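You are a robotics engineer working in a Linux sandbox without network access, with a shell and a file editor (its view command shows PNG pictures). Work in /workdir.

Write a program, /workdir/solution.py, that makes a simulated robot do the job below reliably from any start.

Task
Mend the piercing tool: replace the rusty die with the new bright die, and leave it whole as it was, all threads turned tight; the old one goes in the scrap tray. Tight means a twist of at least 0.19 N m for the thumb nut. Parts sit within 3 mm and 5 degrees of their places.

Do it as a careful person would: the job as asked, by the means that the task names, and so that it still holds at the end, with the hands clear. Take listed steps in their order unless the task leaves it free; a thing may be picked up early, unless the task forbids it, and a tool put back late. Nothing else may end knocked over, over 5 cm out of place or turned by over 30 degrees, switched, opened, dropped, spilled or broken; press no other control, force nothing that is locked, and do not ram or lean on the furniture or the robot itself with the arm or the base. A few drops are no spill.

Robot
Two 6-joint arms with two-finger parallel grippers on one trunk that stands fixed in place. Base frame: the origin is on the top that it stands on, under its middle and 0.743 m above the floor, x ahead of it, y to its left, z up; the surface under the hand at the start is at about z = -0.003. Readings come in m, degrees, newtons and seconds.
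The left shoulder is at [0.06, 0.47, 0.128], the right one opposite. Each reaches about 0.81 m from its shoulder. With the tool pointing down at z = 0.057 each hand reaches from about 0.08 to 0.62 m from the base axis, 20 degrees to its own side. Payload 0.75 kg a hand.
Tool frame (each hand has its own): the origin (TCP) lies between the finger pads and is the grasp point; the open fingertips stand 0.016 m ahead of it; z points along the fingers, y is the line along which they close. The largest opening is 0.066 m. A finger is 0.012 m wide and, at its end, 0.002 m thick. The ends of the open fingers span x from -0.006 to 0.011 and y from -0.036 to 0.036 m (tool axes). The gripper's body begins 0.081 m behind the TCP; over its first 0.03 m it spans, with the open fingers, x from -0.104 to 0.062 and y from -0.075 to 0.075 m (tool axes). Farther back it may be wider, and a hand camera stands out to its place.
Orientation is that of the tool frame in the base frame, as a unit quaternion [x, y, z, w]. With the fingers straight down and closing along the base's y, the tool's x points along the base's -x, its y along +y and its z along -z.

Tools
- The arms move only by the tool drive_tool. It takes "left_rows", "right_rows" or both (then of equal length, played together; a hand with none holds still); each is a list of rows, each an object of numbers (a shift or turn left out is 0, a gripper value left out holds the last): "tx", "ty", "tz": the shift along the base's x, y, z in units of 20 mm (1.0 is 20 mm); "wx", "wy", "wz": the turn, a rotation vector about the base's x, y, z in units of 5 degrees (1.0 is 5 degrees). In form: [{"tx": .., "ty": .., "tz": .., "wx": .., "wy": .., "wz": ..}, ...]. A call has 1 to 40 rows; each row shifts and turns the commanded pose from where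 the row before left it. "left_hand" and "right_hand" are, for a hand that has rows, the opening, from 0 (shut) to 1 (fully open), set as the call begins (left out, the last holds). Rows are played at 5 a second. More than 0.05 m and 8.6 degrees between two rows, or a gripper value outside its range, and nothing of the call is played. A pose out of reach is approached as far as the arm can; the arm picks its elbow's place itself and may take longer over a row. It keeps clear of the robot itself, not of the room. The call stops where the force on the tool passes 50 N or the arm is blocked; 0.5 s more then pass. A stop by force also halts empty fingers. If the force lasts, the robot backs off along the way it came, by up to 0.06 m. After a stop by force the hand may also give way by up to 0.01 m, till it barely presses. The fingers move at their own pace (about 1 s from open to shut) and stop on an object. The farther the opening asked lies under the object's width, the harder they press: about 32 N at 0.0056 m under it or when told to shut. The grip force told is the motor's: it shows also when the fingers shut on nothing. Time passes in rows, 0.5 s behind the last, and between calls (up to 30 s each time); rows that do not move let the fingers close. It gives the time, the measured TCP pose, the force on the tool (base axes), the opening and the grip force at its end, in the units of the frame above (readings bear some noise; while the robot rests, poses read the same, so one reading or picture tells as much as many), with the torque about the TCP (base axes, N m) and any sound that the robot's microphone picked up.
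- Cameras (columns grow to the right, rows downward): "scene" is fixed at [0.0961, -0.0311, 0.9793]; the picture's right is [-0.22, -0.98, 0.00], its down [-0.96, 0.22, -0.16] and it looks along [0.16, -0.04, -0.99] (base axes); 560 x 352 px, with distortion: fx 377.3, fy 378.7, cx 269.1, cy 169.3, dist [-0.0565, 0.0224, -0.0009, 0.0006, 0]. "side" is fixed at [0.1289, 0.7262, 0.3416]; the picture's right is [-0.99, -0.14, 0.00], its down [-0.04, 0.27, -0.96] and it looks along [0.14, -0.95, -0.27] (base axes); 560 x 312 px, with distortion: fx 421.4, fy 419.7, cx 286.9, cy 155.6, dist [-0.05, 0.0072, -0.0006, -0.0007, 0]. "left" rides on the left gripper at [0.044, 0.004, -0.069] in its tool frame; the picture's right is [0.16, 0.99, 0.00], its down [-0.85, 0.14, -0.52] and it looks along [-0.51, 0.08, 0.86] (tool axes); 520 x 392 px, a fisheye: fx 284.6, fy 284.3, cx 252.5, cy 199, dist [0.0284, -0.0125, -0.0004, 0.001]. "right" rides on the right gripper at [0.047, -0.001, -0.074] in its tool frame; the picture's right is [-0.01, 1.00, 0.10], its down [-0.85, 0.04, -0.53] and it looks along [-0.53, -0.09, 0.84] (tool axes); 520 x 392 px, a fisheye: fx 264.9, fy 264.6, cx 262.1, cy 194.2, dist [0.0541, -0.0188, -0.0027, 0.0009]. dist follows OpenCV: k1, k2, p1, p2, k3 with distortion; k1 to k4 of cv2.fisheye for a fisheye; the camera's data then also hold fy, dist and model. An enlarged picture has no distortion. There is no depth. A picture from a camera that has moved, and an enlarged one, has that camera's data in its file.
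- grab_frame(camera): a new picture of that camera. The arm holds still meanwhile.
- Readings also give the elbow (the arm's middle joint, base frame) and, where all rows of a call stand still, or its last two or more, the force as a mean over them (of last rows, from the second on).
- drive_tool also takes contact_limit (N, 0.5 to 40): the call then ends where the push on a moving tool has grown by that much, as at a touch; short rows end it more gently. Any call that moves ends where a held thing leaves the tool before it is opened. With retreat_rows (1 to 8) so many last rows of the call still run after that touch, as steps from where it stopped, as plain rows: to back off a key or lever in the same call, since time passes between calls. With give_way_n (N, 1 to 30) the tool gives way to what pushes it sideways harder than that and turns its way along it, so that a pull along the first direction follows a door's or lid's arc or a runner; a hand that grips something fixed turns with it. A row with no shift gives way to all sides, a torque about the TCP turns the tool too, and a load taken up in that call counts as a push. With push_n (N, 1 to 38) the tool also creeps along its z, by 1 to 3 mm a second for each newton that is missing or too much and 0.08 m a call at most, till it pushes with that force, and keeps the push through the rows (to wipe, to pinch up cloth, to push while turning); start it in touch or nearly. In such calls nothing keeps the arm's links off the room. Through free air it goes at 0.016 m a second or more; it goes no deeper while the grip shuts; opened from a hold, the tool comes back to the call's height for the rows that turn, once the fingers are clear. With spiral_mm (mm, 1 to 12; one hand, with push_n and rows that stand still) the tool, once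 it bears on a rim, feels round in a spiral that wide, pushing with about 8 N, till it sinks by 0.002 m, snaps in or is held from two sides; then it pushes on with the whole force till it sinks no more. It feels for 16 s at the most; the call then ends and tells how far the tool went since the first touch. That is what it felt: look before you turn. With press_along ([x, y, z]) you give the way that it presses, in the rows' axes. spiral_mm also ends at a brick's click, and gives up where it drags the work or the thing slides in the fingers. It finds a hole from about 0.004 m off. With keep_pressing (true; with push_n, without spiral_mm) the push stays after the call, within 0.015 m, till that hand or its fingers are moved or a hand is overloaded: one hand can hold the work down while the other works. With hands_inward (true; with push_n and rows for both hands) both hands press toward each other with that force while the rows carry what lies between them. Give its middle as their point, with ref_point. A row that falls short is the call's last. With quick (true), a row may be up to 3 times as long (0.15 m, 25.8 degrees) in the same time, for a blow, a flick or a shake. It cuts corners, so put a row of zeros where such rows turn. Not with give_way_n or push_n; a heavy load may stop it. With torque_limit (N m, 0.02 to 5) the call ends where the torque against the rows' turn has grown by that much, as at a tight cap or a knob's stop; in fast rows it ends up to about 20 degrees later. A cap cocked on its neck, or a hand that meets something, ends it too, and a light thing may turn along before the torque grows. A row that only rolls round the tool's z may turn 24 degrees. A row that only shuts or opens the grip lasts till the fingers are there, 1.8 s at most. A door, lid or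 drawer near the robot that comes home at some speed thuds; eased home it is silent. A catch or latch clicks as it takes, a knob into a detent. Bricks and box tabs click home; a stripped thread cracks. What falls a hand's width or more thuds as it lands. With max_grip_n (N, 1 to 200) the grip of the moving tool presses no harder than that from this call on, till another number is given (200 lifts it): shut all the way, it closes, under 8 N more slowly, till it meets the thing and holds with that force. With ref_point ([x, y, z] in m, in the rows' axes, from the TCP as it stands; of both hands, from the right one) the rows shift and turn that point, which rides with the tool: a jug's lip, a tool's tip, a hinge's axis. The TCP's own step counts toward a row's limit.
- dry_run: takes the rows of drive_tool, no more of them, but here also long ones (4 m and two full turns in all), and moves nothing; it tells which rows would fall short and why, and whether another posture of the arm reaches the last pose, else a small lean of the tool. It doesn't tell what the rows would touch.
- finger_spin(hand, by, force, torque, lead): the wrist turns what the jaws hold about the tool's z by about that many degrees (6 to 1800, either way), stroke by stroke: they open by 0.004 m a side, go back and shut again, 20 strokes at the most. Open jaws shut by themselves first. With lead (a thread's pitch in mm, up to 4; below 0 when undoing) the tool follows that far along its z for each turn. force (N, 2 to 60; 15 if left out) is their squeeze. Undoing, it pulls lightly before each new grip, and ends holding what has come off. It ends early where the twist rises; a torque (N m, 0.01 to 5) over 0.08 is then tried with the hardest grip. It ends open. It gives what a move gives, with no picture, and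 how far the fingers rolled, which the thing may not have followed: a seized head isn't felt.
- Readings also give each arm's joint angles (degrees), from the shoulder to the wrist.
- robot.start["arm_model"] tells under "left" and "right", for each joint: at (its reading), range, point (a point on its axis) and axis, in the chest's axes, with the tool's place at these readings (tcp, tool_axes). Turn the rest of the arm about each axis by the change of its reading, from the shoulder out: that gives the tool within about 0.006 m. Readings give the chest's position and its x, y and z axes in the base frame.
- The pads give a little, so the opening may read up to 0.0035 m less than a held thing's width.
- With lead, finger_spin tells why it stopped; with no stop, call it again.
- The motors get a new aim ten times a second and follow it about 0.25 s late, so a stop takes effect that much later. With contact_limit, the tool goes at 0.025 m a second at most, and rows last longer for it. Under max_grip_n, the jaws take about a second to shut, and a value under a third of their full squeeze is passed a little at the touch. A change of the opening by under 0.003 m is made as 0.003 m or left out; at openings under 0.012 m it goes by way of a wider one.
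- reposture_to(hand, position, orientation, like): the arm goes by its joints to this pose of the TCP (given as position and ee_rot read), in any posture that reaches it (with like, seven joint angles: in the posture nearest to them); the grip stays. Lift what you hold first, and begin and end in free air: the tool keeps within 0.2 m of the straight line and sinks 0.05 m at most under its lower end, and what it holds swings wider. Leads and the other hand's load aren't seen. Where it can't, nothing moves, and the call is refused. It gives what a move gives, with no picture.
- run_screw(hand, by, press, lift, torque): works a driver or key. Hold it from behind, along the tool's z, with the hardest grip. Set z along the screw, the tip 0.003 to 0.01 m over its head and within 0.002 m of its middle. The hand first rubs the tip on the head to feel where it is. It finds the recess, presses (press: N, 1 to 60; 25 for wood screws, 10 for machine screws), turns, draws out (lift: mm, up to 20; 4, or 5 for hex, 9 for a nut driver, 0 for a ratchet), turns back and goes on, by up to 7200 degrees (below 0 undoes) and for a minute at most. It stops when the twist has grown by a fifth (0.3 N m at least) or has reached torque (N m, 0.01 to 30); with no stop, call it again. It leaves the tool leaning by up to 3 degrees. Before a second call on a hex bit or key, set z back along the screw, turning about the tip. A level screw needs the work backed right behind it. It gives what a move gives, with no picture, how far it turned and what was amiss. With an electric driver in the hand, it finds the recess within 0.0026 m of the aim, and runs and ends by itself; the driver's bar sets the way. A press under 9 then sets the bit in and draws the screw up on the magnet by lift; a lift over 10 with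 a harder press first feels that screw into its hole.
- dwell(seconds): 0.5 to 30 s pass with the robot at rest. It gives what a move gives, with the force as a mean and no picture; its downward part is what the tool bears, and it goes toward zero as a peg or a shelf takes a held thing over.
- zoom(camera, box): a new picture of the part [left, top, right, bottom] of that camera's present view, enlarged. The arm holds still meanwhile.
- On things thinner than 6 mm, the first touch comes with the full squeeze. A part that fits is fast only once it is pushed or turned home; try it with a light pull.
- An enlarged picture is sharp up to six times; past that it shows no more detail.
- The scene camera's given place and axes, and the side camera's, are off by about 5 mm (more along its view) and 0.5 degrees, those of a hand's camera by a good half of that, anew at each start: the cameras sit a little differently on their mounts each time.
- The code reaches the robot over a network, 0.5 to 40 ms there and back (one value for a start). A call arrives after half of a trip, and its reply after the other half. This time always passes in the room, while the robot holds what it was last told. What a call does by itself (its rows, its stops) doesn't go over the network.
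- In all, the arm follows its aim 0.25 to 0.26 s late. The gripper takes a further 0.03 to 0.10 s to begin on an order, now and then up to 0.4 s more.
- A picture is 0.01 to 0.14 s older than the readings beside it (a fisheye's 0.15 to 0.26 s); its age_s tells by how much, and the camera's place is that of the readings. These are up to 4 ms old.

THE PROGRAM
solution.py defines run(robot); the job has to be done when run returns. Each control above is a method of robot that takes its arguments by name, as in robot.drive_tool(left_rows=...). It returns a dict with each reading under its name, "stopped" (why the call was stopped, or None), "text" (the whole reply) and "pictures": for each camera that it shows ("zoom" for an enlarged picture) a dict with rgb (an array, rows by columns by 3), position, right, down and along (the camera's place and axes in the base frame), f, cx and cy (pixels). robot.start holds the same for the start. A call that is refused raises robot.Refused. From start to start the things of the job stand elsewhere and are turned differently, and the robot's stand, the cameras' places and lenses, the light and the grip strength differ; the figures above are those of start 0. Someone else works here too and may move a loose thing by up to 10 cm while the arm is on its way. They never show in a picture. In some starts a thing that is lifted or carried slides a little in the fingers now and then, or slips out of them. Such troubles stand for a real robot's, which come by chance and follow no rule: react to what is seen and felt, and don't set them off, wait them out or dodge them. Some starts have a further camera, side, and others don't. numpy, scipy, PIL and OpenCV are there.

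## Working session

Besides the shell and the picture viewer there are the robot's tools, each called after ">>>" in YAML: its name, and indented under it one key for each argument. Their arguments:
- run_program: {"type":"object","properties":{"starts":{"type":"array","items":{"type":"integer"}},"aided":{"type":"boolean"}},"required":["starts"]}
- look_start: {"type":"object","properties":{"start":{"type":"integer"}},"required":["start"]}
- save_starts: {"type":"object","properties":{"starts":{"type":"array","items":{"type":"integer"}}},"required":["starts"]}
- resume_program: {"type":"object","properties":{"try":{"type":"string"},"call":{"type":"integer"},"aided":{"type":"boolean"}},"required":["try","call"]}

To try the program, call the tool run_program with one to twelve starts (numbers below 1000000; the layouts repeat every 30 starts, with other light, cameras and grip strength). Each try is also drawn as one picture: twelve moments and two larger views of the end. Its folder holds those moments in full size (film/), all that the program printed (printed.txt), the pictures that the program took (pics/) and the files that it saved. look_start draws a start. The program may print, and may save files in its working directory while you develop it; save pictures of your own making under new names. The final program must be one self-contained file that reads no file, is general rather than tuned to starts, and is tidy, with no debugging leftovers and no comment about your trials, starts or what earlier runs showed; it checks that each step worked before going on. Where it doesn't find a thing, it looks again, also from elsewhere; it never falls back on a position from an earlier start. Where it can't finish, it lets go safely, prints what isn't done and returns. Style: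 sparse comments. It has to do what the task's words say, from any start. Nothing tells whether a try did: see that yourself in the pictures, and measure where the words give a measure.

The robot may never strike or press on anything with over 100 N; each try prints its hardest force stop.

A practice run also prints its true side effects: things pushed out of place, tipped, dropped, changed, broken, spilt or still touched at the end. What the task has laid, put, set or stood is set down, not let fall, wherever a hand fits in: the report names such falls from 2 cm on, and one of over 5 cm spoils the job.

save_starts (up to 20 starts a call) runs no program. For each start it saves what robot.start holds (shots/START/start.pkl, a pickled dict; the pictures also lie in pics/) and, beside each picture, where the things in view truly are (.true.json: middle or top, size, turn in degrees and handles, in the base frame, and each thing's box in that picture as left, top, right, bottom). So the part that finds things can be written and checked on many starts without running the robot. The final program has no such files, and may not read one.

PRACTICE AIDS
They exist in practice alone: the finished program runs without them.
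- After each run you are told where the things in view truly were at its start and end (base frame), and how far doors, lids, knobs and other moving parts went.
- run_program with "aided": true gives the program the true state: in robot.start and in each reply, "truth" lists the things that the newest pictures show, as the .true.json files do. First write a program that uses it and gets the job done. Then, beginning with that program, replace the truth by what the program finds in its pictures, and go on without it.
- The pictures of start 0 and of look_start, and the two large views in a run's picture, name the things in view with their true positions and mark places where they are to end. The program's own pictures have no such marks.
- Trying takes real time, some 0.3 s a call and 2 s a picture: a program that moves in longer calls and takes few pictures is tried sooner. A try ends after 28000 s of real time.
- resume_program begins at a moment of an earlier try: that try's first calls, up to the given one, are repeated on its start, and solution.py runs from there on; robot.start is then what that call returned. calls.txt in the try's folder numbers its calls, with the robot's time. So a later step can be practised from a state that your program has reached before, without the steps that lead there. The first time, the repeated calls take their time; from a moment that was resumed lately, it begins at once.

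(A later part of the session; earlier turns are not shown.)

```bash
cd /workdir && cat dev/d_arm.py dev/z_log.py
```

```text
# ---------------------------------------------------------------- the arm

JOINTS = [0, 1, 3, 4, 5, 6]
FRICTION = np.array([0.30, 0.55, 0.40, 0.17, 0.12, 0.25]) * DEG
ROW_UNITS = np.array([0.02] * 3 + [5 * DEG] * 3)
FULL_OPENING = 66 * MM


class Arm:
    """One arm. Poses are true ones: `error` leads from the motors' reading to the true pose."""

    def __init__(self, robot, side):
        self.robot, self.side, self.reply = robot, side, robot.start
        model, chest = robot.start["arm_model"][side], np.array(robot.start["chest position"])
        self.home_angles = np.array(model["at"])[JOINTS] * DEG
        self.limits = np.array(model["range"])[JOINTS] * DEG
        self.pivots = np.array(model["point"])[JOINTS] + chest
        self.axes = unit(np.array(model["axis"])[JOINTS])
        self.home = pose(rot(rotvec(np.array(model["tool_axes"]).T)), model["tcp"] + chest)
        self.shoulder = self.pivots[1]
        self.error = np.zeros(6)
        self.aim = self.read
        if tilt_of(self.read) < 5 * DEG:
            self.aim = flat(self.read[:3, 3], yaw_of(self.read)) @ pose(DOWN)
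        self.sag = self.inverse(self.aim) - self.inverse(self.read)
        self.still = False

    def value(self, name):
        return np.array(self.reply[f"{self.side}_{name}"], float)

    @property
    def read(self):
        return pose(Rotation.from_quat(self.value("ee_rot")).as_matrix(), self.value("position"))

    @property
    def pose(self):
        return moved(self.read, self.error)

    @property
    def opening(self):
        return float(self.value("gripper_width"))

    @property
    def angles(self):
        return self.value("joint angles")[JOINTS] * DEG

    def bearing(self, place):
        return np.arctan2(*(place - self.shoulder)[1::-1])

    def forward(self, angles):
        T, axes, pivots = np.eye(4), [], []
        for axis, pivot, R in zip(self.axes, self.pivots, rot(self.axes * (angles - self.home_angles)[:, None])):
            axes.append(T[:3, :3] @ axis)
            pivots.append(carry(T, pivot))
            T = T @ pose(R, pivot - R @ pivot)
        T = T @ self.home
        return T, np.hstack([np.cross(axes, T[:3, 3] - pivots), axes]).T

    def inverse(self, target):
        bearing = self.bearing(target[:3, 3])
        angles = np.array([bearing, 0.3, 1.0, 0, 1.5, wrap(bearing - yaw_of(target))])
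        for _ in range(30):
            T, jacobian = self.forward(angles)
            step = np.linalg.solve(jacobian.T @ jacobian + 1e-6 * np.eye(6), jacobian.T @ gap(target, T))
            angles += step * min(1.0, 0.4 / (abs(step).max() + 1e-12))
            if abs(step).max() < 1e-4:
                break
        return wrap(angles)

    def spans(self, target):
        """Whether the joints' ranges allow this pose with some to spare."""
        goal = moved(target, -self.error)
        angles = self.inverse(goal)
        spare = np.array([4, 4, 4, 4, 3, 4]) * DEG, np.array([4, 4, 35, 4, 3, 4]) * DEG
        within = np.all((angles > self.limits[:, 0] + spare[0]) & (angles < self.limits[:, 1] - spare[1]))
        return within and norm(gap(goal, self.forward(angles)[0])) < 1e-3

    def path(self, start, end, pace, turn=8 * DEG):
        """Steps along a straight line, turning the way round that the wrist allows."""
        change = self.inverse(end) - self.inverse(start)
        swing = change[0] - change[5]
        rest = rotvec(inv(spin(swing) @ start) @ end)
        way = end[:3, 3] - start[:3, 3]
        count = int(max(norm(way) / pace, (abs(swing) + norm(rest)) / turn)) + 1
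        poses = [pose(spin(swing * t) @ start @ pose(rot(rest * t)), start[:3, 3] + way * t)
                 for t in np.linspace(0, 1, count + 1)]
        return [gap(b, a) for a, b in zip(poses, poses[1:])]

    def rows(self, steps):
        names = ("tx", "ty", "tz", "wx", "wy", "wz")
        return {f"{self.side}_rows": [dict(zip(names, map(float, step / ROW_UNITS))) for step in steps]}

    def passes(self, route):
        """Whether the arm gets through these poses without meeting the robot itself."""
        aims = [self.aim] + [moved(T, -self.error) for T in route]
        steps = [step for a, b in zip(aims, aims[1:]) for step in self.path(a, b, 0.1, 30 * DEG)]
        return "fall short" not in self.robot.dry_run(**self.rows(steps))["text"]

    def send(self, steps, opening=None, **options):
        if opening is not None:
            options[f"{self.side}_hand"] = float(min(1.0, opening / FULL_OPENING))
        for first in range(0, len(steps), 40):
            self.reply = self.robot.drive_tool(**self.rows(steps[first:first + 40]), **options)
            for step in steps[first:first + 40]:
                self.aim = moved(self.aim, step)
            self.still = not np.any(steps)
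            lag = gap(self.aim, self.read)
            if self.reply["stopped"] or norm(lag[:3]) > 0.05 or norm(lag[3:]) > 15 * DEG:
                self.aim = self.forward(self.inverse(self.read) + self.sag)[0]
                raise Trouble(f"a move ended early ({self.reply['stopped']})")

    def wait(self, **options):
        self.send([np.zeros(6)], **options)

    def shut(self, force=200):
        self.wait(opening=0, max_grip_n=force)
        for _ in range(3):
            before = self.opening
            self.wait()
            if before - self.opening < 0.3 * MM:
                break

    def roll(self, angle):
        count = int(abs(angle) / (20 * DEG)) + 1
        self.send([np.r_[0, 0, 0, self.aim[:3, 2] * angle / count]] * count)

    def roll_to(self, angle):
        self.roll(angle - self.angles[5])

    def move(self, target, free=True, pace=0.03, **options):
        """One straight move, aimed beyond the joints' sag and friction; a free one also measures the sag."""
        goal = moved(target, -self.error)
        before, wanted = self.inverse(self.read), self.inverse(goal)
        if norm(gap(goal, self.forward(wanted)[0])) > 1e-3 or abs(wanted[5]) > self.limits[5, 1]:
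            raise Trouble("a pose is out of reach")
        aimed = wanted + self.sag + FRICTION * np.clip((wanted - before) / (0.08 * DEG), -1, 1)
        self.send(self.path(self.aim, self.forward(aimed)[0], pace), **options)
        if free:
            after = self.inverse(self.read)
            lag, travel = aimed - after, after - before
            seen = np.where(abs(travel) > 0.1 * DEG, lag - FRICTION * np.sign(travel),
                            np.clip(self.sag, lag - 0.8 * FRICTION, lag + 0.8 * FRICTION))
            self.sag += np.where(abs(travel) > 3 * DEG, 0.9, 0.5) * (np.clip(seen, -4 * DEG, 4 * DEG) - self.sag)

    def settle(self, target, side=0.5 * MM, height=1 * MM, turn=0.7 * DEG):
        """Repeats the move until the hand rests at the target; the bounds widen as tries go by."""
        for attempt in range(24):
            miss, ease = gap(target, self.pose), max(1, attempt / 8)
            if norm(miss[:2]) < side * ease and abs(miss[2]) < height * ease and norm(miss[3:]) < turn * ease:
                return
            if attempt > 3 and norm(miss[:3]) > 6 * MM + side:
                break
            self.move(target, pace=0.015)
        raise Trouble("the hand does not get to its place")

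    def lower(self, target, beyond=4 * MM, firmness=1.0):
        """Goes down in small steps until something bears the hand; tells the height left over the target."""
        give = firmness * 3.5 * MM * max(1, norm((target[:3, 3] - self.shoulder)[:2]) / 0.36) ** 1.5
        left = self.pose[2, 3] - target[2, 3]
        for z in np.arange(left - 2 * MM, -beyond - give - 2 * MM, -2 * MM):
            self.move(shift(z=z) @ target, free=False)
            before, left = left, self.pose[2, 3] - target[2, 3]
            if left - z > give and before - left < 0.8 * MM:
                break
        return left

    def lift(self, height):
        """Draws the hand straight up; tells how far it rose."""
        start = self.pose
        for z in sorted({min(3 * MM, height), height}):
            self.move(shift(z=z) @ start, free=False, pace=6 * MM)
        return self.pose[2, 3] - start[2, 3]


import pickle, builtins, time as _time, traceback, os
np.set_printoptions(precision=2,suppress=True,linewidth=250)
_log=open('log.txt','a',buffering=1); _mv=open('moves.txt','a',buffering=1)
U=np.array([MM]*3+[DEG]*3); G=dict(n=0,depth=0,job=None,truth=None)
def log(*a): builtins.print('%4d %5.0f'%(G['n'],G['job'].arm.reply['time'] if G['job'] else 0),' '*G['depth'],*a,file=_log)
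class Spy:
    def __init__(s,r): s._r=r; s.start=r.start; s.Refused=r.Refused
    def __getstate__(s): return {}
    def __getattr__(s,k):
        if k.startswith('_'): raise AttributeError(k)
        def f(**kw):
            r=getattr(s._r,k)(**kw); G['n']+=1; G['truth']=r.get('truth')
            if k=='drive_tool':
                extra=[l for l in r['text'].split('\n') if l and not l.startswith(('left_','right_','time','chest','right joints','left joints'))]
                if extra or r['stopped']: log('!! TEXT',r['stopped'],extra)
                F=r['right_wrist_force']
                if norm(np.array(F))>28: log('!! FORCE',F)
            if k=='dry_run' and 'short' in r['text']: log('dry',r['text'][:150])
            return r
        return f
def loc(T):
    b=G['job'].bench
    if T is None or b.tool is None: return None
    L=inv(b.tool)@T; return '%s yaw %.1f tilt %.1f'%(np.round(L[:3,3]/b.unit,1),yaw_of(L)/DEG,np.arccos(np.clip(L[2,2],-1,1))/DEG)
def wrapm(cls,name,after=None,enter=False):
    f=getattr(cls,name)
    def g(self,*a,**k):
        tag=name+' '+' '.join(p.name for p in a if isinstance(p,Part)); n=G['n']
        if enter: log('>',tag); G['depth']+=1
        try: r=f(self,*a,**k)
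        except Trouble as t:
            if not hasattr(t,'seen'): t.seen=1; log('!! TROUBLE in',tag,':',t,'| hand',loc(G['job'].arm.pose),'w',G['job'].arm.opening)
            raise
        finally: G['depth']-=enter
        if after: log(tag,*after(self,r,G['n']-n,*a))
        return r
    setattr(cls,name,g)
_match=match
def match(view,shape,guesses,freedom,span):
    guesses=list(guesses); t=_time.time(); F=_match(view,shape,guesses,freedom,span); G['share']='%.2f/%d g%d %.1fs'%(F.share if F else 0,len(F.weights) if F else 0,len(guesses),_time.time()-t)
    if not F or F.share<.8:
        log('  weak',G['share']); im=cv2.resize((255*(view.rgb/255.)**.8).astype(np.uint8),None,fx=1,fy=1)
        if F:
            for p,w in zip(F.edges.pixels,F.weights): cv2.circle(im,tuple(np.round(p*16).astype(int).tolist()),14,(0,255,0) if w>.4 else (255,0,0),-1,cv2.LINE_AA,4)
        cv2.imwrite('w%04d.jpg'%G['n'],im[...,::-1]); v=View.__new__(View); v.__dict__={**view.__dict__,'maps':{},'tone':None}
        pickle.dump(dict(view=v.__dict__|{'cover':v.cover.__dict__},shape=shape.__dict__,guesses=guesses,freedom=freedom,span=span),open('w%04d.pkl'%G['n'],'wb'))
    return F
_zoom=Bench.zoom
def zoom(self,*a):
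    v=_zoom(self,*a); os.makedirs('z',exist_ok=True); cv2.imwrite('z/%04d.jpg'%G['n'],v.rgb[...,::-1]); return v
Bench.zoom=zoom
_move=Arm.move
def move(self,target,free=True,**k):
    b=self.inverse(self.read); s=self.sag.copy(); _move(self,target,free,**k)
    builtins.print(G['n'],int(free),*np.round(np.r_[b,self.inverse(moved(target,-self.error)),self.inverse(self.aim),self.inverse(self.read),s]/DEG,3),*np.round(gap(self.pose,target)/U,2),*self.value('wrist_force'),file=_mv)
Arm.move=move
_roll=Arm.roll
def roll(self,a):
    _roll(self,a)
    if abs(a)<3*DEG: G.setdefault('tw',[]).append(float(self.value('torque')[2]))
    else:
        if G.get('tw'): log('twists',G.pop('tw'))
        if self.opening<.032: log('roll %.0f'%(a/DEG),loc(self.pose),'T',self.value('torque')[2],'F',self.value('wrist_force'),'w',self.opening,self.value('gripper_force'))
Arm.roll=roll
for n in ('take','put_aside','insert','scrap','unscrew','start_thread','tighten','recover','inspect','withdraw','survey'): wrapm(Job,n,enter=True)
wrapm(Job,'let_go',lambda s,r,n:(G.pop('tw',''),))
wrapm(Job,'choose',lambda s,r,n,*a:(loc(r[0]),'open %.0f'%(r[1]/MM)))
wrapm(Job,'comes_away',lambda s,r,n:(r,loc(s.arm.pose)))
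wrapm(Job,'scrapped',lambda s,r,n:(r,))
wrapm(Arm,'settle',lambda s,r,n,T,*a:(n,gap(s.pose,T)/U))
wrapm(Arm,'lower',lambda s,r,n,T,*a:(n,gap(s.pose,T)/U,s.value('wrist_force')))
wrapm(Arm,'lift',lambda s,r,n,h:('%.1f of %.1f'%(r/MM,h/MM),s.value('wrist_force')))
wrapm(Arm,'shut',lambda s,r,n,*a:(n,s.opening,s.value('gripper_force')))
wrapm(Bench,'locate',lambda s,r,n:(G['share'],s.arm.error/U))
wrapm(Bench,'calibrate',lambda s,r,n:(G['share'],s.mount[:3,3]/MM))
wrapm(Bench,'sight',lambda s,r,n,p,*a:(r,G['share'],loc(p.pose),*(('in hand',s.in_hand[:3,3]/MM,s.in_hand[:2,2]/DEG) if p is s.held else ())))
wrapm(Bench,'find',lambda s,r,n,p,*a:(r,G.get('share'),loc(p.pose)))
wrapm(Bench,'find_tool',lambda s,r,n,*a:(r,G.get('share'),s.tool[:3,3]/MM if r else '',yaw_of(s.tool)/DEG if r else '','unit %.4f'%(s.unit/MM)))
wrapm(Bench,'find_tray',lambda s,r,n,*a:(r,*((s.tray.centre/MM,s.tray.sides/MM) if r else ())))
def run(robot):
    G['job']=j=Job(Spy(robot)); t=_time.time(); j.run(); log('END real',_time.time()-t,'cpu',_time.process_time())
```

```bash
cd /workdir && sed -n 1,330p dev/e_job.py
```

```text
# ---------------------------------------------------------------- seeing the bench

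BENCH = -4 * MM
TRAY_RIM, TRAY_FLOOR = 29 * MM, 4 * MM
WORK_AREA = np.array([(-0.08, -0.6, BENCH), (0.56, 0.36, BENCH)])
REST = {"left": pose(DOWN, (0.25, 0.45, 0.28)), "right": pose(DOWN, (0.27, -0.47, 0.28))}
HAND_FIELD = np.array([(80, 0, 20), (0, 70, 20), (0, -70, 20), (-30, 0, 20)]) * MM
LOOSE = (4 * MM,) * 3 + (4 * DEG,) * 3


def box_round(points, margin):
    return np.vstack([points + margin * step for step in np.r_[np.eye(3)[:2], -np.eye(3)[:2]]])


def on_bench(point):
    return np.all((point[:2] > WORK_AREA[0, :2]) & (point[:2] < WORK_AREA[1, :2]))


class Bench:
    """What the cameras have shown of the tool, its parts and the tray."""

    def __init__(self, robot, arm):
        self.robot, self.arm = robot, arm
        self.lenses = {name: View(robot.start["pictures"][name]) for name in ("scene", arm.side)}
        self.mount = inv(arm.read) @ self.lenses[arm.side].pose
        self.tool = self.tray = self.held = self.in_hand = None
        self.unit, self.base, self.parts = MM, Shape(), []

    def at(self, x, y, z, yaw=0.0):
        return self.tool @ flat(np.array([x, y, z]) * self.unit, yaw * DEG)

    def zoom(self, camera, points):
        lens = self.lenses[camera]
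        pixels = lens.project(points)
        size = np.array([lens.width, lens.height])
        low = np.clip(pixels.min(0), 0, size - 30)
        high = np.clip(pixels.max(0), low + 30, size)
        return View(self.robot.zoom(camera=camera, box=[int(v) for v in (*low, *high)])["pictures"]["zoom"])

    def scene_view(self, points=None):
        corners = np.array(list(product(*WORK_AREA.T)))
        return self.zoom("scene", corners if points is None else points)

    def hand_view(self, points=None):
        arm = self.arm
        if not arm.still:
            arm.wait()
        self.lenses[arm.side].pose = arm.pose @ self.mount
        view = self.zoom(arm.side, carry(arm.pose, HAND_FIELD) if points is None else points)
        view.pose = arm.pose @ self.mount
        view.cover = finger_bulk(arm.opening).at(arm.pose)
        return view

    def solids(self, but=None):
        shape = self.base.at(self.tool).bulk()
        for part in self.parts:
            if part is not but and part is not self.held and part.pose is not None:
                shape += part.shape.bulk().at(part.pose)
        return shape

    def tray_walls(self):
        walls = Shape()
        if self.tray is None:
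            return walls
        x, y = self.tray.sides / 2
        for side in (-1, 1):
            walls.prism(rectangle(*sorted((side * x, side * (x - 6 * MM))), -y, y), -TRAY_RIM, 2 * MM)
            walls.prism(rectangle(-x, x, *sorted((side * y, side * (y - 6 * MM)))), -TRAY_RIM, 2 * MM)
        return walls.at(self.tray.pose)

    def ground(self, point, but):
        """The height of what stands on the bench at this point."""
        solids = self.solids(but)
        heights = BENCH + np.arange(70) * MM
        return next((z for z in heights[::-1] if solids.room(np.array([[*point[:2], z]])) < 0), BENCH)

    def lookouts(self, nearby=False):
        """Brings the arm into position for one look after the other; yields the camera to use."""
        arm = self.arm
        here = flat(arm.pose[:3, 3] * (1, 1, 0), yaw_of(arm.pose)) @ pose(DOWN, UP * 0.17)
        if nearby and arm.spans(here):
            arm.lift(0.03)
            arm.move(here)
            yield self.hand_view
        if arm.pose[2, 3] < 0.12:
            arm.move(shift(z=0.14 - arm.pose[2, 3]) @ arm.pose)
        arm.move(REST[arm.side] if self.held is None else shift(z=-0.16) @ REST[arm.side])
        yield self.scene_view
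        for reach, bearing in ((0.3, 5), (0.3, 45), (0.45, 40), (0.45, 68), (0.3, 85), (0.2, 50)):
            station = flat(arm.shoulder * (1, 1, 0), bearing * DEG) @ pose(DOWN, (reach, 0, 0.2))
            if arm.spans(station) and arm.passes([station]):
                arm.move(station)
                yield self.hand_view

    def find_tool(self, camera):
        model = base_shape() + plate_shape().at(shift(z=PLATE_SEAT)) + die_shape().bulk().at(shift(z=POCKET_FLOOR))
        for x in STUDS:
            model += nut_shape().bulk().at(shift(x, 0, NUT_SEAT + 1))
        nuts = [patch.centre for patch in camera().patches("brass", BENCH + 63 * MM)
                if on_bench(patch.centre) and 18 * MM < patch.sides.min() and patch.sides.max() < 45 * MM]
        pairs = [(a, b) for a, b in combinations(nuts, 2) if 72 * MM < norm(a - b) < 96 * MM]
        for a, b in sorted(pairs, key=lambda pair: pair[0][0] + pair[1][0])[:3]:
            size = norm(a - b) / np.ptp(STUDS)
            guess = flat(((a + b) / 2) * (1, 1, 0) + UP * BENCH, np.arctan2(*(a - b)[1::-1]))
            view = camera(box_round(np.array([a, b]), 0.085))
            guesses = [guess @ spin(turn * DEG) for turn in (0, 180, -2, 2, 178, 182)]
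            fit = match(view, model.at(np.eye(4), size), guesses, (4 * MM, 4 * MM, 0, 0, 0, 2 * DEG, 0.03), 0.012)
            if fit and fit.share > 0.68:
                self.tool, self.unit = fit.pose, size * fit.size
                self.base = base_shape().at(np.eye(4), self.unit)
                return True
        return False

    def find_tray(self, camera):
        trays = [patch for patch in camera().patches("red", BENCH + TRAY_RIM)
                 if on_bench(patch.centre) and 0.06 < patch.sides.min() and patch.sides.max() < 0.24]
        if trays:
            self.tray = min(trays, key=lambda patch: norm(patch.centre - self.tool[:3, 3]))
        return bool(trays)

    def find(self, part, camera):
        part.pose, view = None, camera()
        known = self.solids(part)
        others = [carry(p.pose, UP * p.size[2]) for p in self.parts if p.pose is not None and p.colour == part.colour]
        patches = [patch for patch in view.patches(part.colour, BENCH + part.size[2])
                   if on_bench(patch.centre) and patch.sides.min() > 0.4 * part.size[1]]
        patches.sort(key=lambda patch: norm(np.log(np.sort(patch.sides) / part.size[1::-1])))
        for patch in patches[:4]:
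            pixel, place = view.project(patch.centre), patch.centre
            for _ in range(3):
                place = view.on_level(pixel, self.ground(place, part) + part.size[2])
            close = camera(box_round(place[None], 0.6 * part.size[0] + 0.015))
            close.cover += known.at(shift(z=-3 * MM))
            freedom = np.array(LOOSE) * (1, 1, 1, 2, 2, 1)
            fit = match(close, part.shape, part.all_ways(flat(place - UP * part.size[2])), freedom, 0.02)
            if fit and fit.share > 0.75 and all(norm(carry(fit.pose, UP * part.size[2]) - o) > 0.015 for o in others):
                part.pose = fit.pose
                return True
        return False

    def search(self, name, find, nearby=False):
        if not any(find(camera) for camera in self.lookouts(nearby)):
            raise Trouble(f"the {name} is nowhere to be seen")

    def calibrate(self):
        """Finds from the fingertips how the camera sits on the hand."""
        edges = finger_edges(self.arm.opening)
        view = self.hand_view(box_round(carry(self.arm.pose, edges.points), 5 * MM))
        view.cover = Shape()
        guesses = [self.arm.pose @ shift(z=z * MM) for z in (0, -2, 2, -4, 4, -6, 6, -9, 9)]
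        fit = match(view, edges, guesses, (4 * MM,) * 3, 0.01)
        if not fit or fit.share < 0.75:
            raise Trouble("the hand's camera does not show the fingertips")
        self.mount = inv(fit.pose) @ view.pose

    def locate(self):
        """Finds from the tool's base where the hand truly is."""
        view = self.hand_view()
        hand = self.arm.pose
        if self.held:
            view.cover += self.held.shape.bulk().at(hand @ self.in_hand)
        model = self.base + self.solids().at(inv(self.tool))
        near = [np.zeros(6)]
        far = [(0, 0, z * MM, x * DEG, y * DEG, yaw * DEG) for z in (-12, 0, 12) for yaw in (-6, -3, 0, 3, 6)
               for x, y in ((0, 0), (4, 0), (-4, 0), (0, 4), (0, -4))]
        for steps, span, looseness, enough in ((near, 0.008, 0.3, 0.75), (far, 0.035, 1, 0.65)):
            fit = match(view, model, [moved(self.tool, step) for step in steps], np.array(LOOSE) * looseness, span)
            if fit and fit.share > enough:
                self.arm.error = gap(self.tool @ inv(fit.pose) @ hand, self.arm.read)
                return
        raise Trouble("the hand's camera does not show the tool")

    def sight(self, part, span=0.01):
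        """Measures the pose of a part near where it is thought to be."""
        guess = self.arm.pose @ self.in_hand if part is self.held else part.pose
        view = self.hand_view(box_round(carry(guess, part.shape.points), span * 0.7))
        view.cover += self.solids(part).at(shift(z=-1 * MM))
        near = part.all_ways(guess) if part.round else [guess @ spin(turn * DEG) for turn in (0, -4, 4)]
        for guesses in (near, self.wider(part, guess)):
            fit = match(view, part.shape, guesses, LOOSE, span)
            if fit and fit.share > (0.86 if guesses is near else 0.72):
                part.pose = fit.pose
                if part is self.held:
                    self.in_hand = inv(self.arm.pose) @ fit.pose
                return True
        return False

    def wider(self, part, guess):
        closing = guess[:3, :3].T @ self.arm.pose[:3, 1]
        tilts = (0, -6, 6, -13, 13, -22, 22) if part is self.held else (0,)
        for z, tilt in product((0, -4, 4, -8), tilts):
            T = shift(z=z * MM) @ part.turned(guess, pose(rot(closing * tilt * DEG)))
            yield from [T] if part is self.held and not part.round else part.all_ways(T)


# ---------------------------------------------------------------- the job

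STROKE = 160 * DEG
LIGHT_GRIP = 14
TIGHT, TIGHT_ENOUGH = 0.40, 0.24


class Job:
    def __init__(self, robot):
        self.robot = robot
        self.arm = Arm(robot, "right")
        self.bench = Bench(robot, self.arm)

    def survey(self):
        arm, bench = self.arm, self.bench
        Arm(self.robot, "left").move(REST["left"])
        bench.search("piercing tool", bench.find_tool)
        at, size = bench.at, bench.unit

        def part(name, shape, colour, period, grip_height, x, z, free):
            return Part(name, shape.at(np.eye(4), size), colour, period * DEG, grip_height * size, at(x, 0, z),
                        (free - z) * size)

        self.nuts = [part(f"{side} thumb nut", nut_shape(), "brass", 11.25, 4.5, x, NUT_SEAT, STUD_TOP)
                     for side, x in zip(("left", "right"), STUDS)]
        self.plate = part("stripper plate", plate_shape(), "blue", 180, 2, 0, PLATE_SEAT, STUD_TOP)
        self.rusty = part("rusty die", die_shape(), "rust", 360, 8, 0, POCKET_FLOOR, DECK)
        self.bright = part("bright die", die_shape(), "bright", 360, 9, 0, POCKET_FLOOR, DECK)
        bench.parts = [*self.nuts, self.plate, self.rusty, self.bright]
        for nut, side in zip(self.nuts, np.sign(STUDS)):
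            nut.spots = [at(side * x, y, DECK) for x, y in ((33, 48), (-33, 48), (0, 52))]
        self.plate.spots = [at(x, -22, DECK, yaw) for x in (-68, 68) for yaw in (-90, 90)]
        self.bright.spots = [at(x, -28, DECK, yaw) for x in (61, -61) for yaw in (0, 180)]
        bench.search("bright die", lambda camera: bench.find(self.bright, camera))
        bench.search("scrap tray", bench.find_tray)
        for yaw in (90, 130, 50):
            arm.move(at(0, 10, 150, yaw) @ pose(DOWN), opening=FULL_OPENING)
            with suppress(Trouble):
                bench.calibrate()
                return bench.locate()
        raise Trouble("the hand's camera does not show the tool")

    # ------------------------------------------------------------ moving about

    def outline(self, opening=None):
        """Points on the fingers and on what they hold, in the hand's frame."""
        points = finger_points(opening or self.arm.opening).reshape(-1, 3)
        held = self.bench.held
        return np.vstack([points, carry(self.bench.in_hand, held.shape.points)]) if held else points

    def route(self, target):
        """Up, and across to over the target, clear of everything on the tool."""
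        here = self.arm.pose
        margin = 8 * MM + 0.05 * norm((target - here)[:2, 3])
        top = self.bench.at(0, 0, PILLAR_TOP + 3)[2, 3] + margin
        return [shift(z=max(0, top - carry(T, self.outline())[:, 2].min())) @ T for T in (here, target)]

    def travel(self, target, **options):
        up, over = self.route(target)
        if up[2, 3] > self.arm.pose[2, 3] + 2 * MM:
            self.arm.move(up, pace=0.012)
        self.arm.move(over, **options)

    def choose(self, options, part):
        """Of (cost, hand pose, opening, ...) options, the best that the arm reaches with room for the hand."""
        obstacles = self.bench.solids(part).at(shift(z=-1.5 * MM)) + self.bench.tray_walls()
        ahead = max(self.bench.at(0, 70, 0)[0, 3], part.pose[0, 3] + 0.02)

        def price(option):
            cost, hand, opening = option[:3]
            fingers = carry(hand, finger_points(opening).reshape(-1, 3))
            body = carry(hand, BODY)
            # The leaflet may stand right behind the farthest thing, leaning away.
            leaflet = (ahead + 0.6 * body[:, 2] - body[:, 0]).min()
            cost += max(0, 4 - obstacles.room(fingers) / MM) * 2 + max(0, -leaflet / MM) * 0.2
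            return cost + 50 * (obstacles.room(carry(hand, self.outline(opening))) < 0)

        for option in sorted(options, key=price):
            hand = option[1]
            route = self.route(hand) + [shift(z=-6 * MM) @ hand]
            if self.arm.spans(hand) and self.arm.spans(route[1]) and self.arm.passes(route):
                return option[1:]
        raise Trouble(f"the hand cannot get at the {part.name}")

    # ------------------------------------------------------------ picking and placing

    def suits(self, part, in_hand):
        """Whether a part that is held like this can be put in its seat."""
        if part.round:
            return norm(in_hand[:2, 3]) < 2.5 * MM and tilt_of(in_hand) < 4 * DEG and in_hand[2, 3] < 26 * MM
        hand = part.seat @ inv(in_hand)
        tips = carry(hand, finger_points(part.size[1]).reshape(-1, 3))[:, 2].min()
        return (abs(in_hand[1, 1]) > 0.9 and abs(in_hand[0, 3]) < 15 * MM and tilt_of(in_hand) < 16 * DEG
                and tips > self.bench.at(0, 0, DECK)[2, 3] and self.arm.spans(hand))

    def grips(self, part):
        for yaw in range(0, 360, 30 if part.round else 90):
            for tilt, play in product((0,) if part.round else (0, -12, 12, -24, 24), (6, 3)):
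                T = part.pose @ spin(yaw_of(self.bench.tool) - yaw_of(part.pose)) if part.round else part.pose
                hand = T @ flat(UP * part.grip_height, yaw * DEG) @ lean(tilt * DEG) @ pose(DOWN, UP * TIP)
                width = part.size[0 if yaw % 180 else 1]
                if width + 2 * play * MM < FULL_OPENING:
                    regrip = not self.suits(part, inv(hand) @ part.pose)
                    cost = 4 * regrip + abs(tilt) / 8 + (play < 6) + abs(yaw - 180) / 120
                    yield cost, hand, width + 2 * play * MM, width

    def over_tool(self):
        return norm(carry(inv(self.bench.tool), self.arm.pose[:3, 3])[:2]) < 0.085

    def take(self, part):
        arm, bench = self.arm, self.bench
        if part.pose is None:
            bench.search(part.name, lambda camera: bench.find(part, camera), nearby=True)
        for _ in range(3):
            expected = part.pose
            hand, opening, width = self.choose(self.grips(part), part)
            self.travel(hand, opening=opening)
            if self.over_tool():
                bench.locate()
            self.sight(part, 0.02)
            if norm(gap(part.pose, expected) * (1, 1, 1, 0.05, 0.05, 0.05)) < 0.015:
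                break
        in_hand = inv(hand) @ expected
        if part.round:
            in_hand = in_hand @ spin(yaw_of(part.pose) - yaw_of(expected))
        back = shift(z=part.grip_height - part.size[2] - 8 * MM)
        arm.settle(part.pose @ inv(in_hand) @ back, 1.5 * MM, 2 * MM, 1.5 * DEG)
        self.sight(part, 0.006)
        hand = part.pose @ inv(in_hand)
        arm.settle(hand, 0.7 * MM)
        arm.shut()
        if abs(arm.opening - width) > 3 * MM:
            raise Trouble(f"the fingers missed the {part.name}")
```

```bash
cd /workdir && sed -n 330,640p dev/e_job.py
```

```text
            raise Trouble(f"the fingers missed the {part.name}")
        bench.held, bench.in_hand = part, inv(arm.pose) @ part.pose
        height = part.lead_in + 6 * MM if part.sits(part.lead_in) else 10 * MM
        if arm.lift(height) < height - 7 * MM:
            raise Trouble(f"the {part.name} does not come up")

    def sight(self, part, span):
        if not self.bench.sight(part, span):
            part.pose = None
            raise Trouble(f"the {part.name} is not where it was")

    def check_hold(self, part):
        if self.arm.opening < part.size[1] - 4 * MM or not self.bench.sight(part, 0.007):
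            raise Trouble(f"the {part.name} is not in the fingers")

    def let_go(self):
        arm, bench = self.arm, self.bench
        arm.wait(opening=arm.opening + 10 * MM)
        if bench.held:
            bench.held.pose, bench.held = arm.pose @ bench.in_hand, None
        arm.move(arm.pose @ shift(z=-25 * MM), pace=8 * MM)

    def put_aside(self, part):
        arm, bench = self.arm, self.bench
        self.check_hold(part)
        loose = bench.tray_walls()
        if part is not self.bright and self.bright.pose is not None and not self.bright.sits():
            loose += self.bright.shape.at(self.bright.pose)
        options = []
        for rank, spot in enumerate(part.spots):
            if part.round:
                spot = spot @ spin(yaw_of(bench.at(0, 0, 0, 180) @ pose(DOWN) @ bench.in_hand) - yaw_of(spot))
            hand = spot @ inv(bench.in_hand)
            crowding = max(0, 30 - loose.room(carry(spot, part.shape.points)) / MM)
            options.append((rank / 2 + crowding, hand, arm.opening + 10 * MM, spot))
        hand, _, spot = self.choose(options, part)
        self.travel(hand)
        bench.locate()
        self.check_hold(part)
        hand = spot @ inv(bench.in_hand)
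        arm.settle(shift(z=20 * MM) @ hand, 1.2 * MM, 3 * MM, 1.5 * DEG)
        arm.settle(shift(z=4 * MM) @ hand, 1.2 * MM, 1.5 * MM, 1.5 * DEG)
        if arm.lower(hand, firmness=0.7) > 3 * MM:
            part.spots.append(part.spots.pop(0))
            raise Trouble(f"something lies under the {part.name}")
        self.let_go()
        self.sight(part, 0.008)

    def ensure_suits(self, part):
        self.check_hold(part)
        if not self.suits(part, self.bench.in_hand):
            self.put_aside(part)
            raise Trouble(f"the {part.name} needs another grip")

    def insert(self, part):
        arm, bench = self.arm, self.bench
        self.ensure_suits(part)
        self.travel(part.seat @ inv(bench.in_hand))
        arm.settle(shift(z=part.lead_in + 14 * MM) @ part.seat @ inv(bench.in_hand), 1.5 * MM, 2 * MM, 1.5 * DEG)
        bench.locate()
        for attempt, aside in enumerate([(0, 0), (0, 0), *circle((0, 0), 0.8 * MM, 5)]):
            arm.settle(shift(z=part.lead_in + 5 * MM) @ part.seat @ inv(bench.in_hand), 1 * MM, 1.5 * MM)
            self.ensure_suits(part)
            bench.locate()
            hand = part.seat @ shift(*aside) @ inv(bench.in_hand)
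            arm.settle(shift(z=part.lead_in + 2.5 * MM) @ hand, 0.4 * MM, turn=0.5 * DEG)
            if arm.lower(hand, firmness=1 if attempt == 0 else 1.5) < 1.5 * MM:
                break
            arm.lift(hand[2, 3] + part.lead_in + 6 * MM - arm.pose[2, 3])
            self.check_hold(part)
        else:
            raise Trouble(f"the {part.name} does not go in")
        self.let_go()
        bench.locate()
        self.sight(part, 0.006)
        if not part.sits():
            raise Trouble(f"the {part.name} does not sit right")

    def over_tray(self, spot):
        """Hand poses that put the held die on the tray's floor, the more leaning the farther the reach."""
        for tilt, swing in product(range(0, 56, 5), (0, -25, 25)):
            hand = spin(self.arm.bearing(spot) + swing * DEG) @ lean(-tilt * DEG) @ pose(DOWN)
            points = carry(hand, self.outline())
            die = carry(hand @ self.bench.in_hand, UP * self.rusty.size[2] / 2)
            hand[:3, 3] = (*(spot - die)[:2], BENCH + TRAY_FLOOR - points[:, 2].min())
            yield (tilt + abs(swing)) / 10, hand, self.arm.opening + 10 * MM

    def scrap(self, die):
        arm, bench = self.arm, self.bench
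        self.check_hold(die)
        for _ in range(4):
            spot = bench.tray.centre
            hand, _ = self.choose(self.over_tray(spot), die)
            self.travel(hand)
            if not bench.find_tray(bench.hand_view):
                bench.search("scrap tray", bench.find_tray, nearby=True)
            elif bench.tray.inset(spot) > 0.042:
                break
        else:
            raise Trouble("the hand does not get over the scrap tray")
        arm.settle(shift(z=14 * MM) @ hand, 4 * MM, 4 * MM, 3 * DEG)
        arm.lower(hand, beyond=15 * MM)
        self.let_go()
        arm.move(shift(z=0.04) @ arm.pose)
        if not self.scrapped():
            die.pose = None
            raise Trouble("the rusty die is not in the scrap tray")

    def scrapped(self):
        view = self.bench.hand_view()
        return self.bench.find_tray(lambda: view) and any(
            patch.sides.min() > 15 * MM and self.bench.tray.inset(patch.centre) > 15 * MM
            for patch in view.patches("rust", BENCH + TRAY_FLOOR + self.rusty.size[2]))

    # ------------------------------------------------------------ the thumb nuts

    def on_stud(self, nut, wrist, height):
        """The hand's pose round a nut that stands so high over its seat, with the wrist at this angle."""
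        place = carry(nut.seat, UP * (height + nut.grip_height + TIP))
        hand = flat(place, self.arm.bearing(place)) @ pose(DOWN)
        return hand @ spin(wrist - self.arm.inverse(moved(hand, -self.arm.error))[5])

    def height_of(self, nut):
        if not self.bench.sight(nut, 0.005):
            raise Trouble(f"the {nut.name} is not on its stud")
        return nut.pose[2, 3] - nut.seat[2, 3]

    def grip_on_stud(self, nut, wrist, force):
        arm = self.arm
        opening = nut.size[0] + 16 * MM
        if norm(carry(inv(nut.pose), arm.pose[:3, 3]) - UP * (nut.grip_height + TIP)) < 8 * MM:
            arm.wait(opening=opening)
            arm.roll_to(wrist)
        else:
            self.travel(self.on_stud(nut, wrist, 30 * MM), opening=opening)
            self.bench.locate()
            arm.settle(self.on_stud(nut, wrist, self.height_of(nut) + 16 * MM), 1.5 * MM, 2 * MM, 1.5 * DEG)
            self.bench.locate()
        height = self.height_of(nut)
        arm.settle(self.on_stud(nut, wrist, height), 0.7 * MM)
        arm.shut(force)
        if abs(arm.opening - nut.size[0]) > 3.5 * MM:
            raise Trouble(f"the fingers missed the {nut.name}")
        return height

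    def comes_away(self):
        """Pulls lightly; if the nut holds, the pull is taken off again."""
        arm = self.arm
        here, aim = arm.pose, arm.aim
        arm.move(shift(z=7 * MM) @ here, free=False, pace=4 * MM)
        if arm.pose[2, 3] - here[2, 3] > 2.5 * MM:
            return True
        arm.send(arm.path(arm.aim, aim, 0.02))
        return False

    def unscrew(self, nut):
        arm, bench = self.arm, self.bench
        for _ in range(16):
            self.grip_on_stud(nut, STROKE, 200)
            in_hand = inv(arm.pose) @ nut.pose
            arm.roll_to(-STROKE)
            if self.comes_away():
                bench.held, bench.in_hand = nut, in_hand
                arm.lift(5 * MM)
                return
            nut.pose = shift(z=PITCH * MM * STROKE / np.pi) @ nut.pose
        raise Trouble(f"the {nut.name} does not come off")

    def start_thread(self, nut):
        arm, bench = self.arm, self.bench
        self.ensure_suits(nut)
        self.travel(self.on_stud(nut, -STROKE, nut.lead_in + 15 * MM))
        for aside in [(0, 0), (0, 0), *circle((0, 0), 1 * MM, 4)]:
            bench.locate()
            arm.settle(self.on_stud(nut, -STROKE, nut.lead_in + 10 * MM), 1 * MM, 1.5 * MM)
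            self.ensure_suits(nut)
            bench.locate()
            hand = self.on_stud(nut, -STROKE, 0)
            hand[:3, 3] += carry(nut.seat, (*aside, nut.lead_in)) - (hand @ bench.in_hand)[:3, 3]
            arm.settle(shift(z=3 * MM) @ hand, 0.4 * MM)
            arm.lower(hand, beyond=1 * MM, firmness=0.8)
            arm.roll_to(STROKE)
            if not self.comes_away():
                nut.pose, bench.held = arm.pose @ bench.in_hand, None
                return
            arm.lift(5 * MM)
            arm.roll_to(-STROKE)
        raise Trouble(f"the {nut.name} does not take the thread")

    def tighten(self, nut):
        """Runs the nut down in a light grip, which slips once it is home, then twists it by measure."""
        arm, idle = self.arm, []
        for _ in range(16):
            height = self.grip_on_stud(nut, -STROKE, LIGHT_GRIP)
            arm.roll_to(STROKE - 35 * DEG)
            arm.wait()
            idle.append(arm.value("torque")[2])
            nut.pose = shift(z=-np.clip(height, 0, PITCH * MM * 0.8)) @ nut.pose
            if height > 2.5 * MM:
                continue
            arm.shut()
            twists = []
            for step in range(25):
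                arm.roll(1.5 * DEG)
                twists.append(arm.value("torque")[2] - np.clip(np.median(idle[:3]), 0, 0.3))
                if min(twists[-2:]) > TIGHT or (step >= 4 and np.mean(twists[-3:]) < 0.08):
                    break
            if np.mean(twists[-2:]) > TIGHT_ENOUGH:
                return self.let_go()
        raise Trouble(f"the {nut.name} does not get tight")

    # ------------------------------------------------------------ the sequence

    def recover(self):
        """Brings hand and knowledge into a state from which a step can be tried again."""
        arm, bench = self.arm, self.bench
        arm.wait()
        if bench.held and arm.opening < 8 * MM:
            bench.held.pose, bench.held = None, None
        if not bench.held:
            arm.wait(opening=max(arm.opening + 8 * MM, 40 * MM))
        arm.move(self.route(arm.pose)[0], pace=8 * MM)

    def attempt(self, step, *arguments, tries=4):
        for left in range(tries)[::-1]:
            try:
                return step(*arguments)
            except Trouble:
                if not left:
                    raise
                with suppress(Trouble):
                    self.recover()

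    def bring(self, part, deliver):
        def step():
            if self.bench.held is not part:
                self.take(part)
            deliver(part)

        self.attempt(step, tries=8)

    def take_off_nuts(self):
        for nut in self.nuts:
            self.attempt(self.unscrew, nut)
            self.bring(nut, self.put_aside)

    def put_on_nuts(self):
        for nut in self.nuts:
            self.bring(nut, self.start_thread)
            self.attempt(self.tighten, nut)

    def inspect(self):
        self.travel(self.bench.at(0, 15, 110, 90) @ pose(DOWN), opening=FULL_OPENING)
        self.bench.locate()
        for part in (self.plate, *self.nuts):
            if not (self.bench.sight(part, 0.005) and part.sits(2 * MM)):
                raise Trouble(f"the {part.name} does not sit right")

    def withdraw(self):
        arm = self.arm
        if self.bench.held:
            with suppress(Trouble):
                self.put_aside(self.bench.held)
        if self.bench.held:
            with suppress(Trouble):
                arm.lower(pose(arm.pose, (*arm.pose[:2, 3], BENCH + TIP)))
        with suppress(Trouble):
            self.let_go()
        with suppress(Trouble):
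            self.travel(REST["right"])

    def run(self):
        steps = [("finding the tool, the bright die and the tray", lambda: self.attempt(self.survey, tries=1)),
                 ("taking off the thumb nuts", self.take_off_nuts),
                 ("lifting off the stripper plate", lambda: self.bring(self.plate, self.put_aside)),
                 ("putting the rusty die in the scrap tray", lambda: self.bring(self.rusty, self.scrap)),
                 ("fitting the bright die", lambda: self.bring(self.bright, self.insert)),
                 ("putting back the stripper plate", lambda: self.bring(self.plate, self.insert)),
                 ("tightening the thumb nuts", self.put_on_nuts),
                 ("the last check", lambda: self.attempt(self.inspect, tries=2))]
        try:
            while steps:
                steps[0][1]()
                steps.pop(0)
            print("Done: the bright die is fitted, both nuts are tight and the rusty die is in the scrap tray.")
        except (Trouble, self.robot.Refused) as trouble:
            print(f"Stopped: {trouble}. Not done: {'; '.join(name for name, _ in steps)}.")
        finally:
            self.withdraw()


def run(robot):
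    Job(robot).run()
```

```bash
cd /workdir && sed -n 250,420p runs/017_start4/log.txt | grep -v -E "settle|shut" | cut -c1-260; ls runs/017_start4; nproc; free -g
```

```text
 522   491   roll 286 [-40.1   0.1  68.6] yaw 31.7 tilt 179.7 T 0.06 F [ 3.   0.  -5.4] w 0.0266 12.7
 527   497   sight left thumb nut True 0.92/448 g5 0.1s [-40.2   0.1  49.5] yaw 50.5 tilt 0.2
 537   508   roll 285 [-39.6   0.3  68.4] yaw 31.6 tilt 179.4 T 0.03 F [ 1.4  1.3 -1.6] w 0.0274 12.4
 542   514   sight left thumb nut True 0.91/448 g5 0.2s [-40.1   0.2  48.9] yaw 58.8 tilt 0.2
 546   521   roll 285 [-39.8  -0.   67.5] yaw 31.9 tilt 179.8 T 0.05 F [ 4.5  5.1 -8.2] w 0.0266 12.9
 556   531   twists [0.06, 0.07, 0.11, 0.1, 0.11]
 558   532   sight left thumb nut True 0.92/445 g5 0.1s [-40.1   0.   47.4] yaw 59.0 tilt 0.1
 563   539   roll 284 [-40.2   0.   65.1] yaw 32.9 tilt 179.0 T 0.28 F [ 0.5 -0.8  0.1] w 0.0275 13.4
 571   546   let_go  [0.45, 0.51, 0.55]
 571   546  > take right thumb nut
 572   546   choose right thumb nut [32.1 48.9 42.2] yaw 180.0 tilt 179.7 open 34
 576   552   locate  0.93/299 g1 0.1s [ 2.87  2.69  2.3   0.71  0.86 -0.18]
 577   552   sight right thumb nut True 0.94/449 g5 0.2s [32.4 48.7 22.7] yaw -130.9 tilt 0.2
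 580   554   sight right thumb nut True 0.89/423 g5 0.2s [31.9 48.4 22.2] yaw -119.6 tilt 0.2
 585   559   lift  9.1 of 10.0 [-0.1 -0.1 -3. ]
 585   559  > start_thread right thumb nut
 587   560   sight right thumb nut True 0.92/374 g5 0.1s [32.  49.2 30.8] yaw -108.4 tilt 0.2 in hand [ 0.17 -0.23 20.58] [0.01 0.16]
 591   566   locate  0.97/239 g1 0.1s [ 3.45  1.56  2.33  0.52  0.58 -0.25]
 594   568   sight right thumb nut True 0.95/383 g5 0.1s [40.7 -0.6 62.2] yaw 21.7 tilt 0.2 in hand [ 0.16 -0.27 20.68] [-0.05  0.16]
 595   568   locate  0.99/204 g1 0.1s [ 3.53  1.61  2.23  0.38  0.57 -0.24]
 599   570   lower  3 [ 0.12  0.17 -0.08  0.25 -0.19  0.15] [-0.5 -0.4 11.6]
 600   575   roll 320 [40.1  0.1 71.6] yaw -9.5 tilt 179.8 T 0.05 F [-1.6 -1.6  7.6] w 0.0261 33.0
 601   575   !! FORCE [4.9, 5.5, -28.8]
 602   577   comes_away  False [40.2  0.2 71.7] yaw -9.8 tilt 179.6
 602   577  > tighten right thumb nut
 606   583   sight right thumb nut True 0.90/443 g5 0.2s [39.8  0.1 52. ] yaw 73.0 tilt 0.2
 611   591   roll 285 [40.5  0.4 70.5] yaw 25.6 tilt 179.1 T 0.07 F [-1.2 -1.8 -1.1] w 0.0272 12.9
 616   597   sight right thumb nut True 0.89/448 g5 0.2s [39.9 -0.1 51. ] yaw 69.4 tilt 0.0
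 624   606   roll 285 [41.4  0.9 67.9] yaw 25.4 tilt 178.9 T 0.08 F [0.7 0.3 4.2] w 0.0267 12.2
 629   613   sight right thumb nut True 0.91/445 g5 0.2s [39.9  0.  50.4] yaw 78.1 tilt 0.1
 633   620   roll 285 [39.6 -0.2 70.1] yaw 25.6 tilt 179.8 T 0.04 F [ 1.3  3.  -3.7] w 0.0272 12.2
 638   625   sight right thumb nut True 0.89/447 g5 0.1s [39.9  0.1 49.4] yaw 85.5 tilt 0.2
 646   635   roll 285 [38.6 -0.4 69.8] yaw 26.1 tilt 179.7 T 0.07 F [-0.7  0.  -8.1] w 0.0266 12.7
 651   641   sight right thumb nut True 0.90/446 g5 0.1s [39.9  0.2 48.6] yaw 94.4 tilt 0.1
 657   649   roll 285 [40.1  0.2 66.5] yaw 25.6 tilt 178.9 T 0.09 F [ 0.  -1.8 -0.2] w 0.0274 11.8
 667   660   twists [0.09, 0.11, 0.09, 0.08, 0.1]
 669   661   sight right thumb nut True 0.89/445 g5 0.1s [39.7  0.  47.4] yaw 94.4 tilt 0.1
 674   668   roll 285 [40.4  0.4 65.8] yaw 25.7 tilt 179.5 T 0.16 F [0.6 1.4 0.6] w 0.027 12.3
 687   679   let_go  [0.28, 0.3, 0.34, 0.38, 0.42, 0.44, 0.47, 0.46]
 687   679  > inspect 
 690   682   locate  0.96/305 g1 0.1s [ 3.1   2.51  2.21  0.66  0.52 -0.13]
 691   682   sight stripper plate True 0.98/183 g3 0.1s [-0.1  0.4 35.4] yaw 0.0 tilt 0.5
 692   682   sight left thumb nut True 0.93/448 g5 0.1s [-40.1  -0.1  46.9] yaw 60.1 tilt 0.1
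 693   682   sight right thumb nut True 0.92/452 g5 0.1s [39.7 -0.1 47.1] yaw 99.8 tilt 0.1
 693   682  > withdraw 
 695   685   let_go  
 696   688  END real 652.3713583946228 cpu 16.334852152
calls.txt
film
film.png
log.txt
moves.txt
pics
printed.txt
solution.py
z
2
               total        used        free      shared  buff/cache   available
Mem:               3           0           3           0           0           3
Swap:              0           0           0
```

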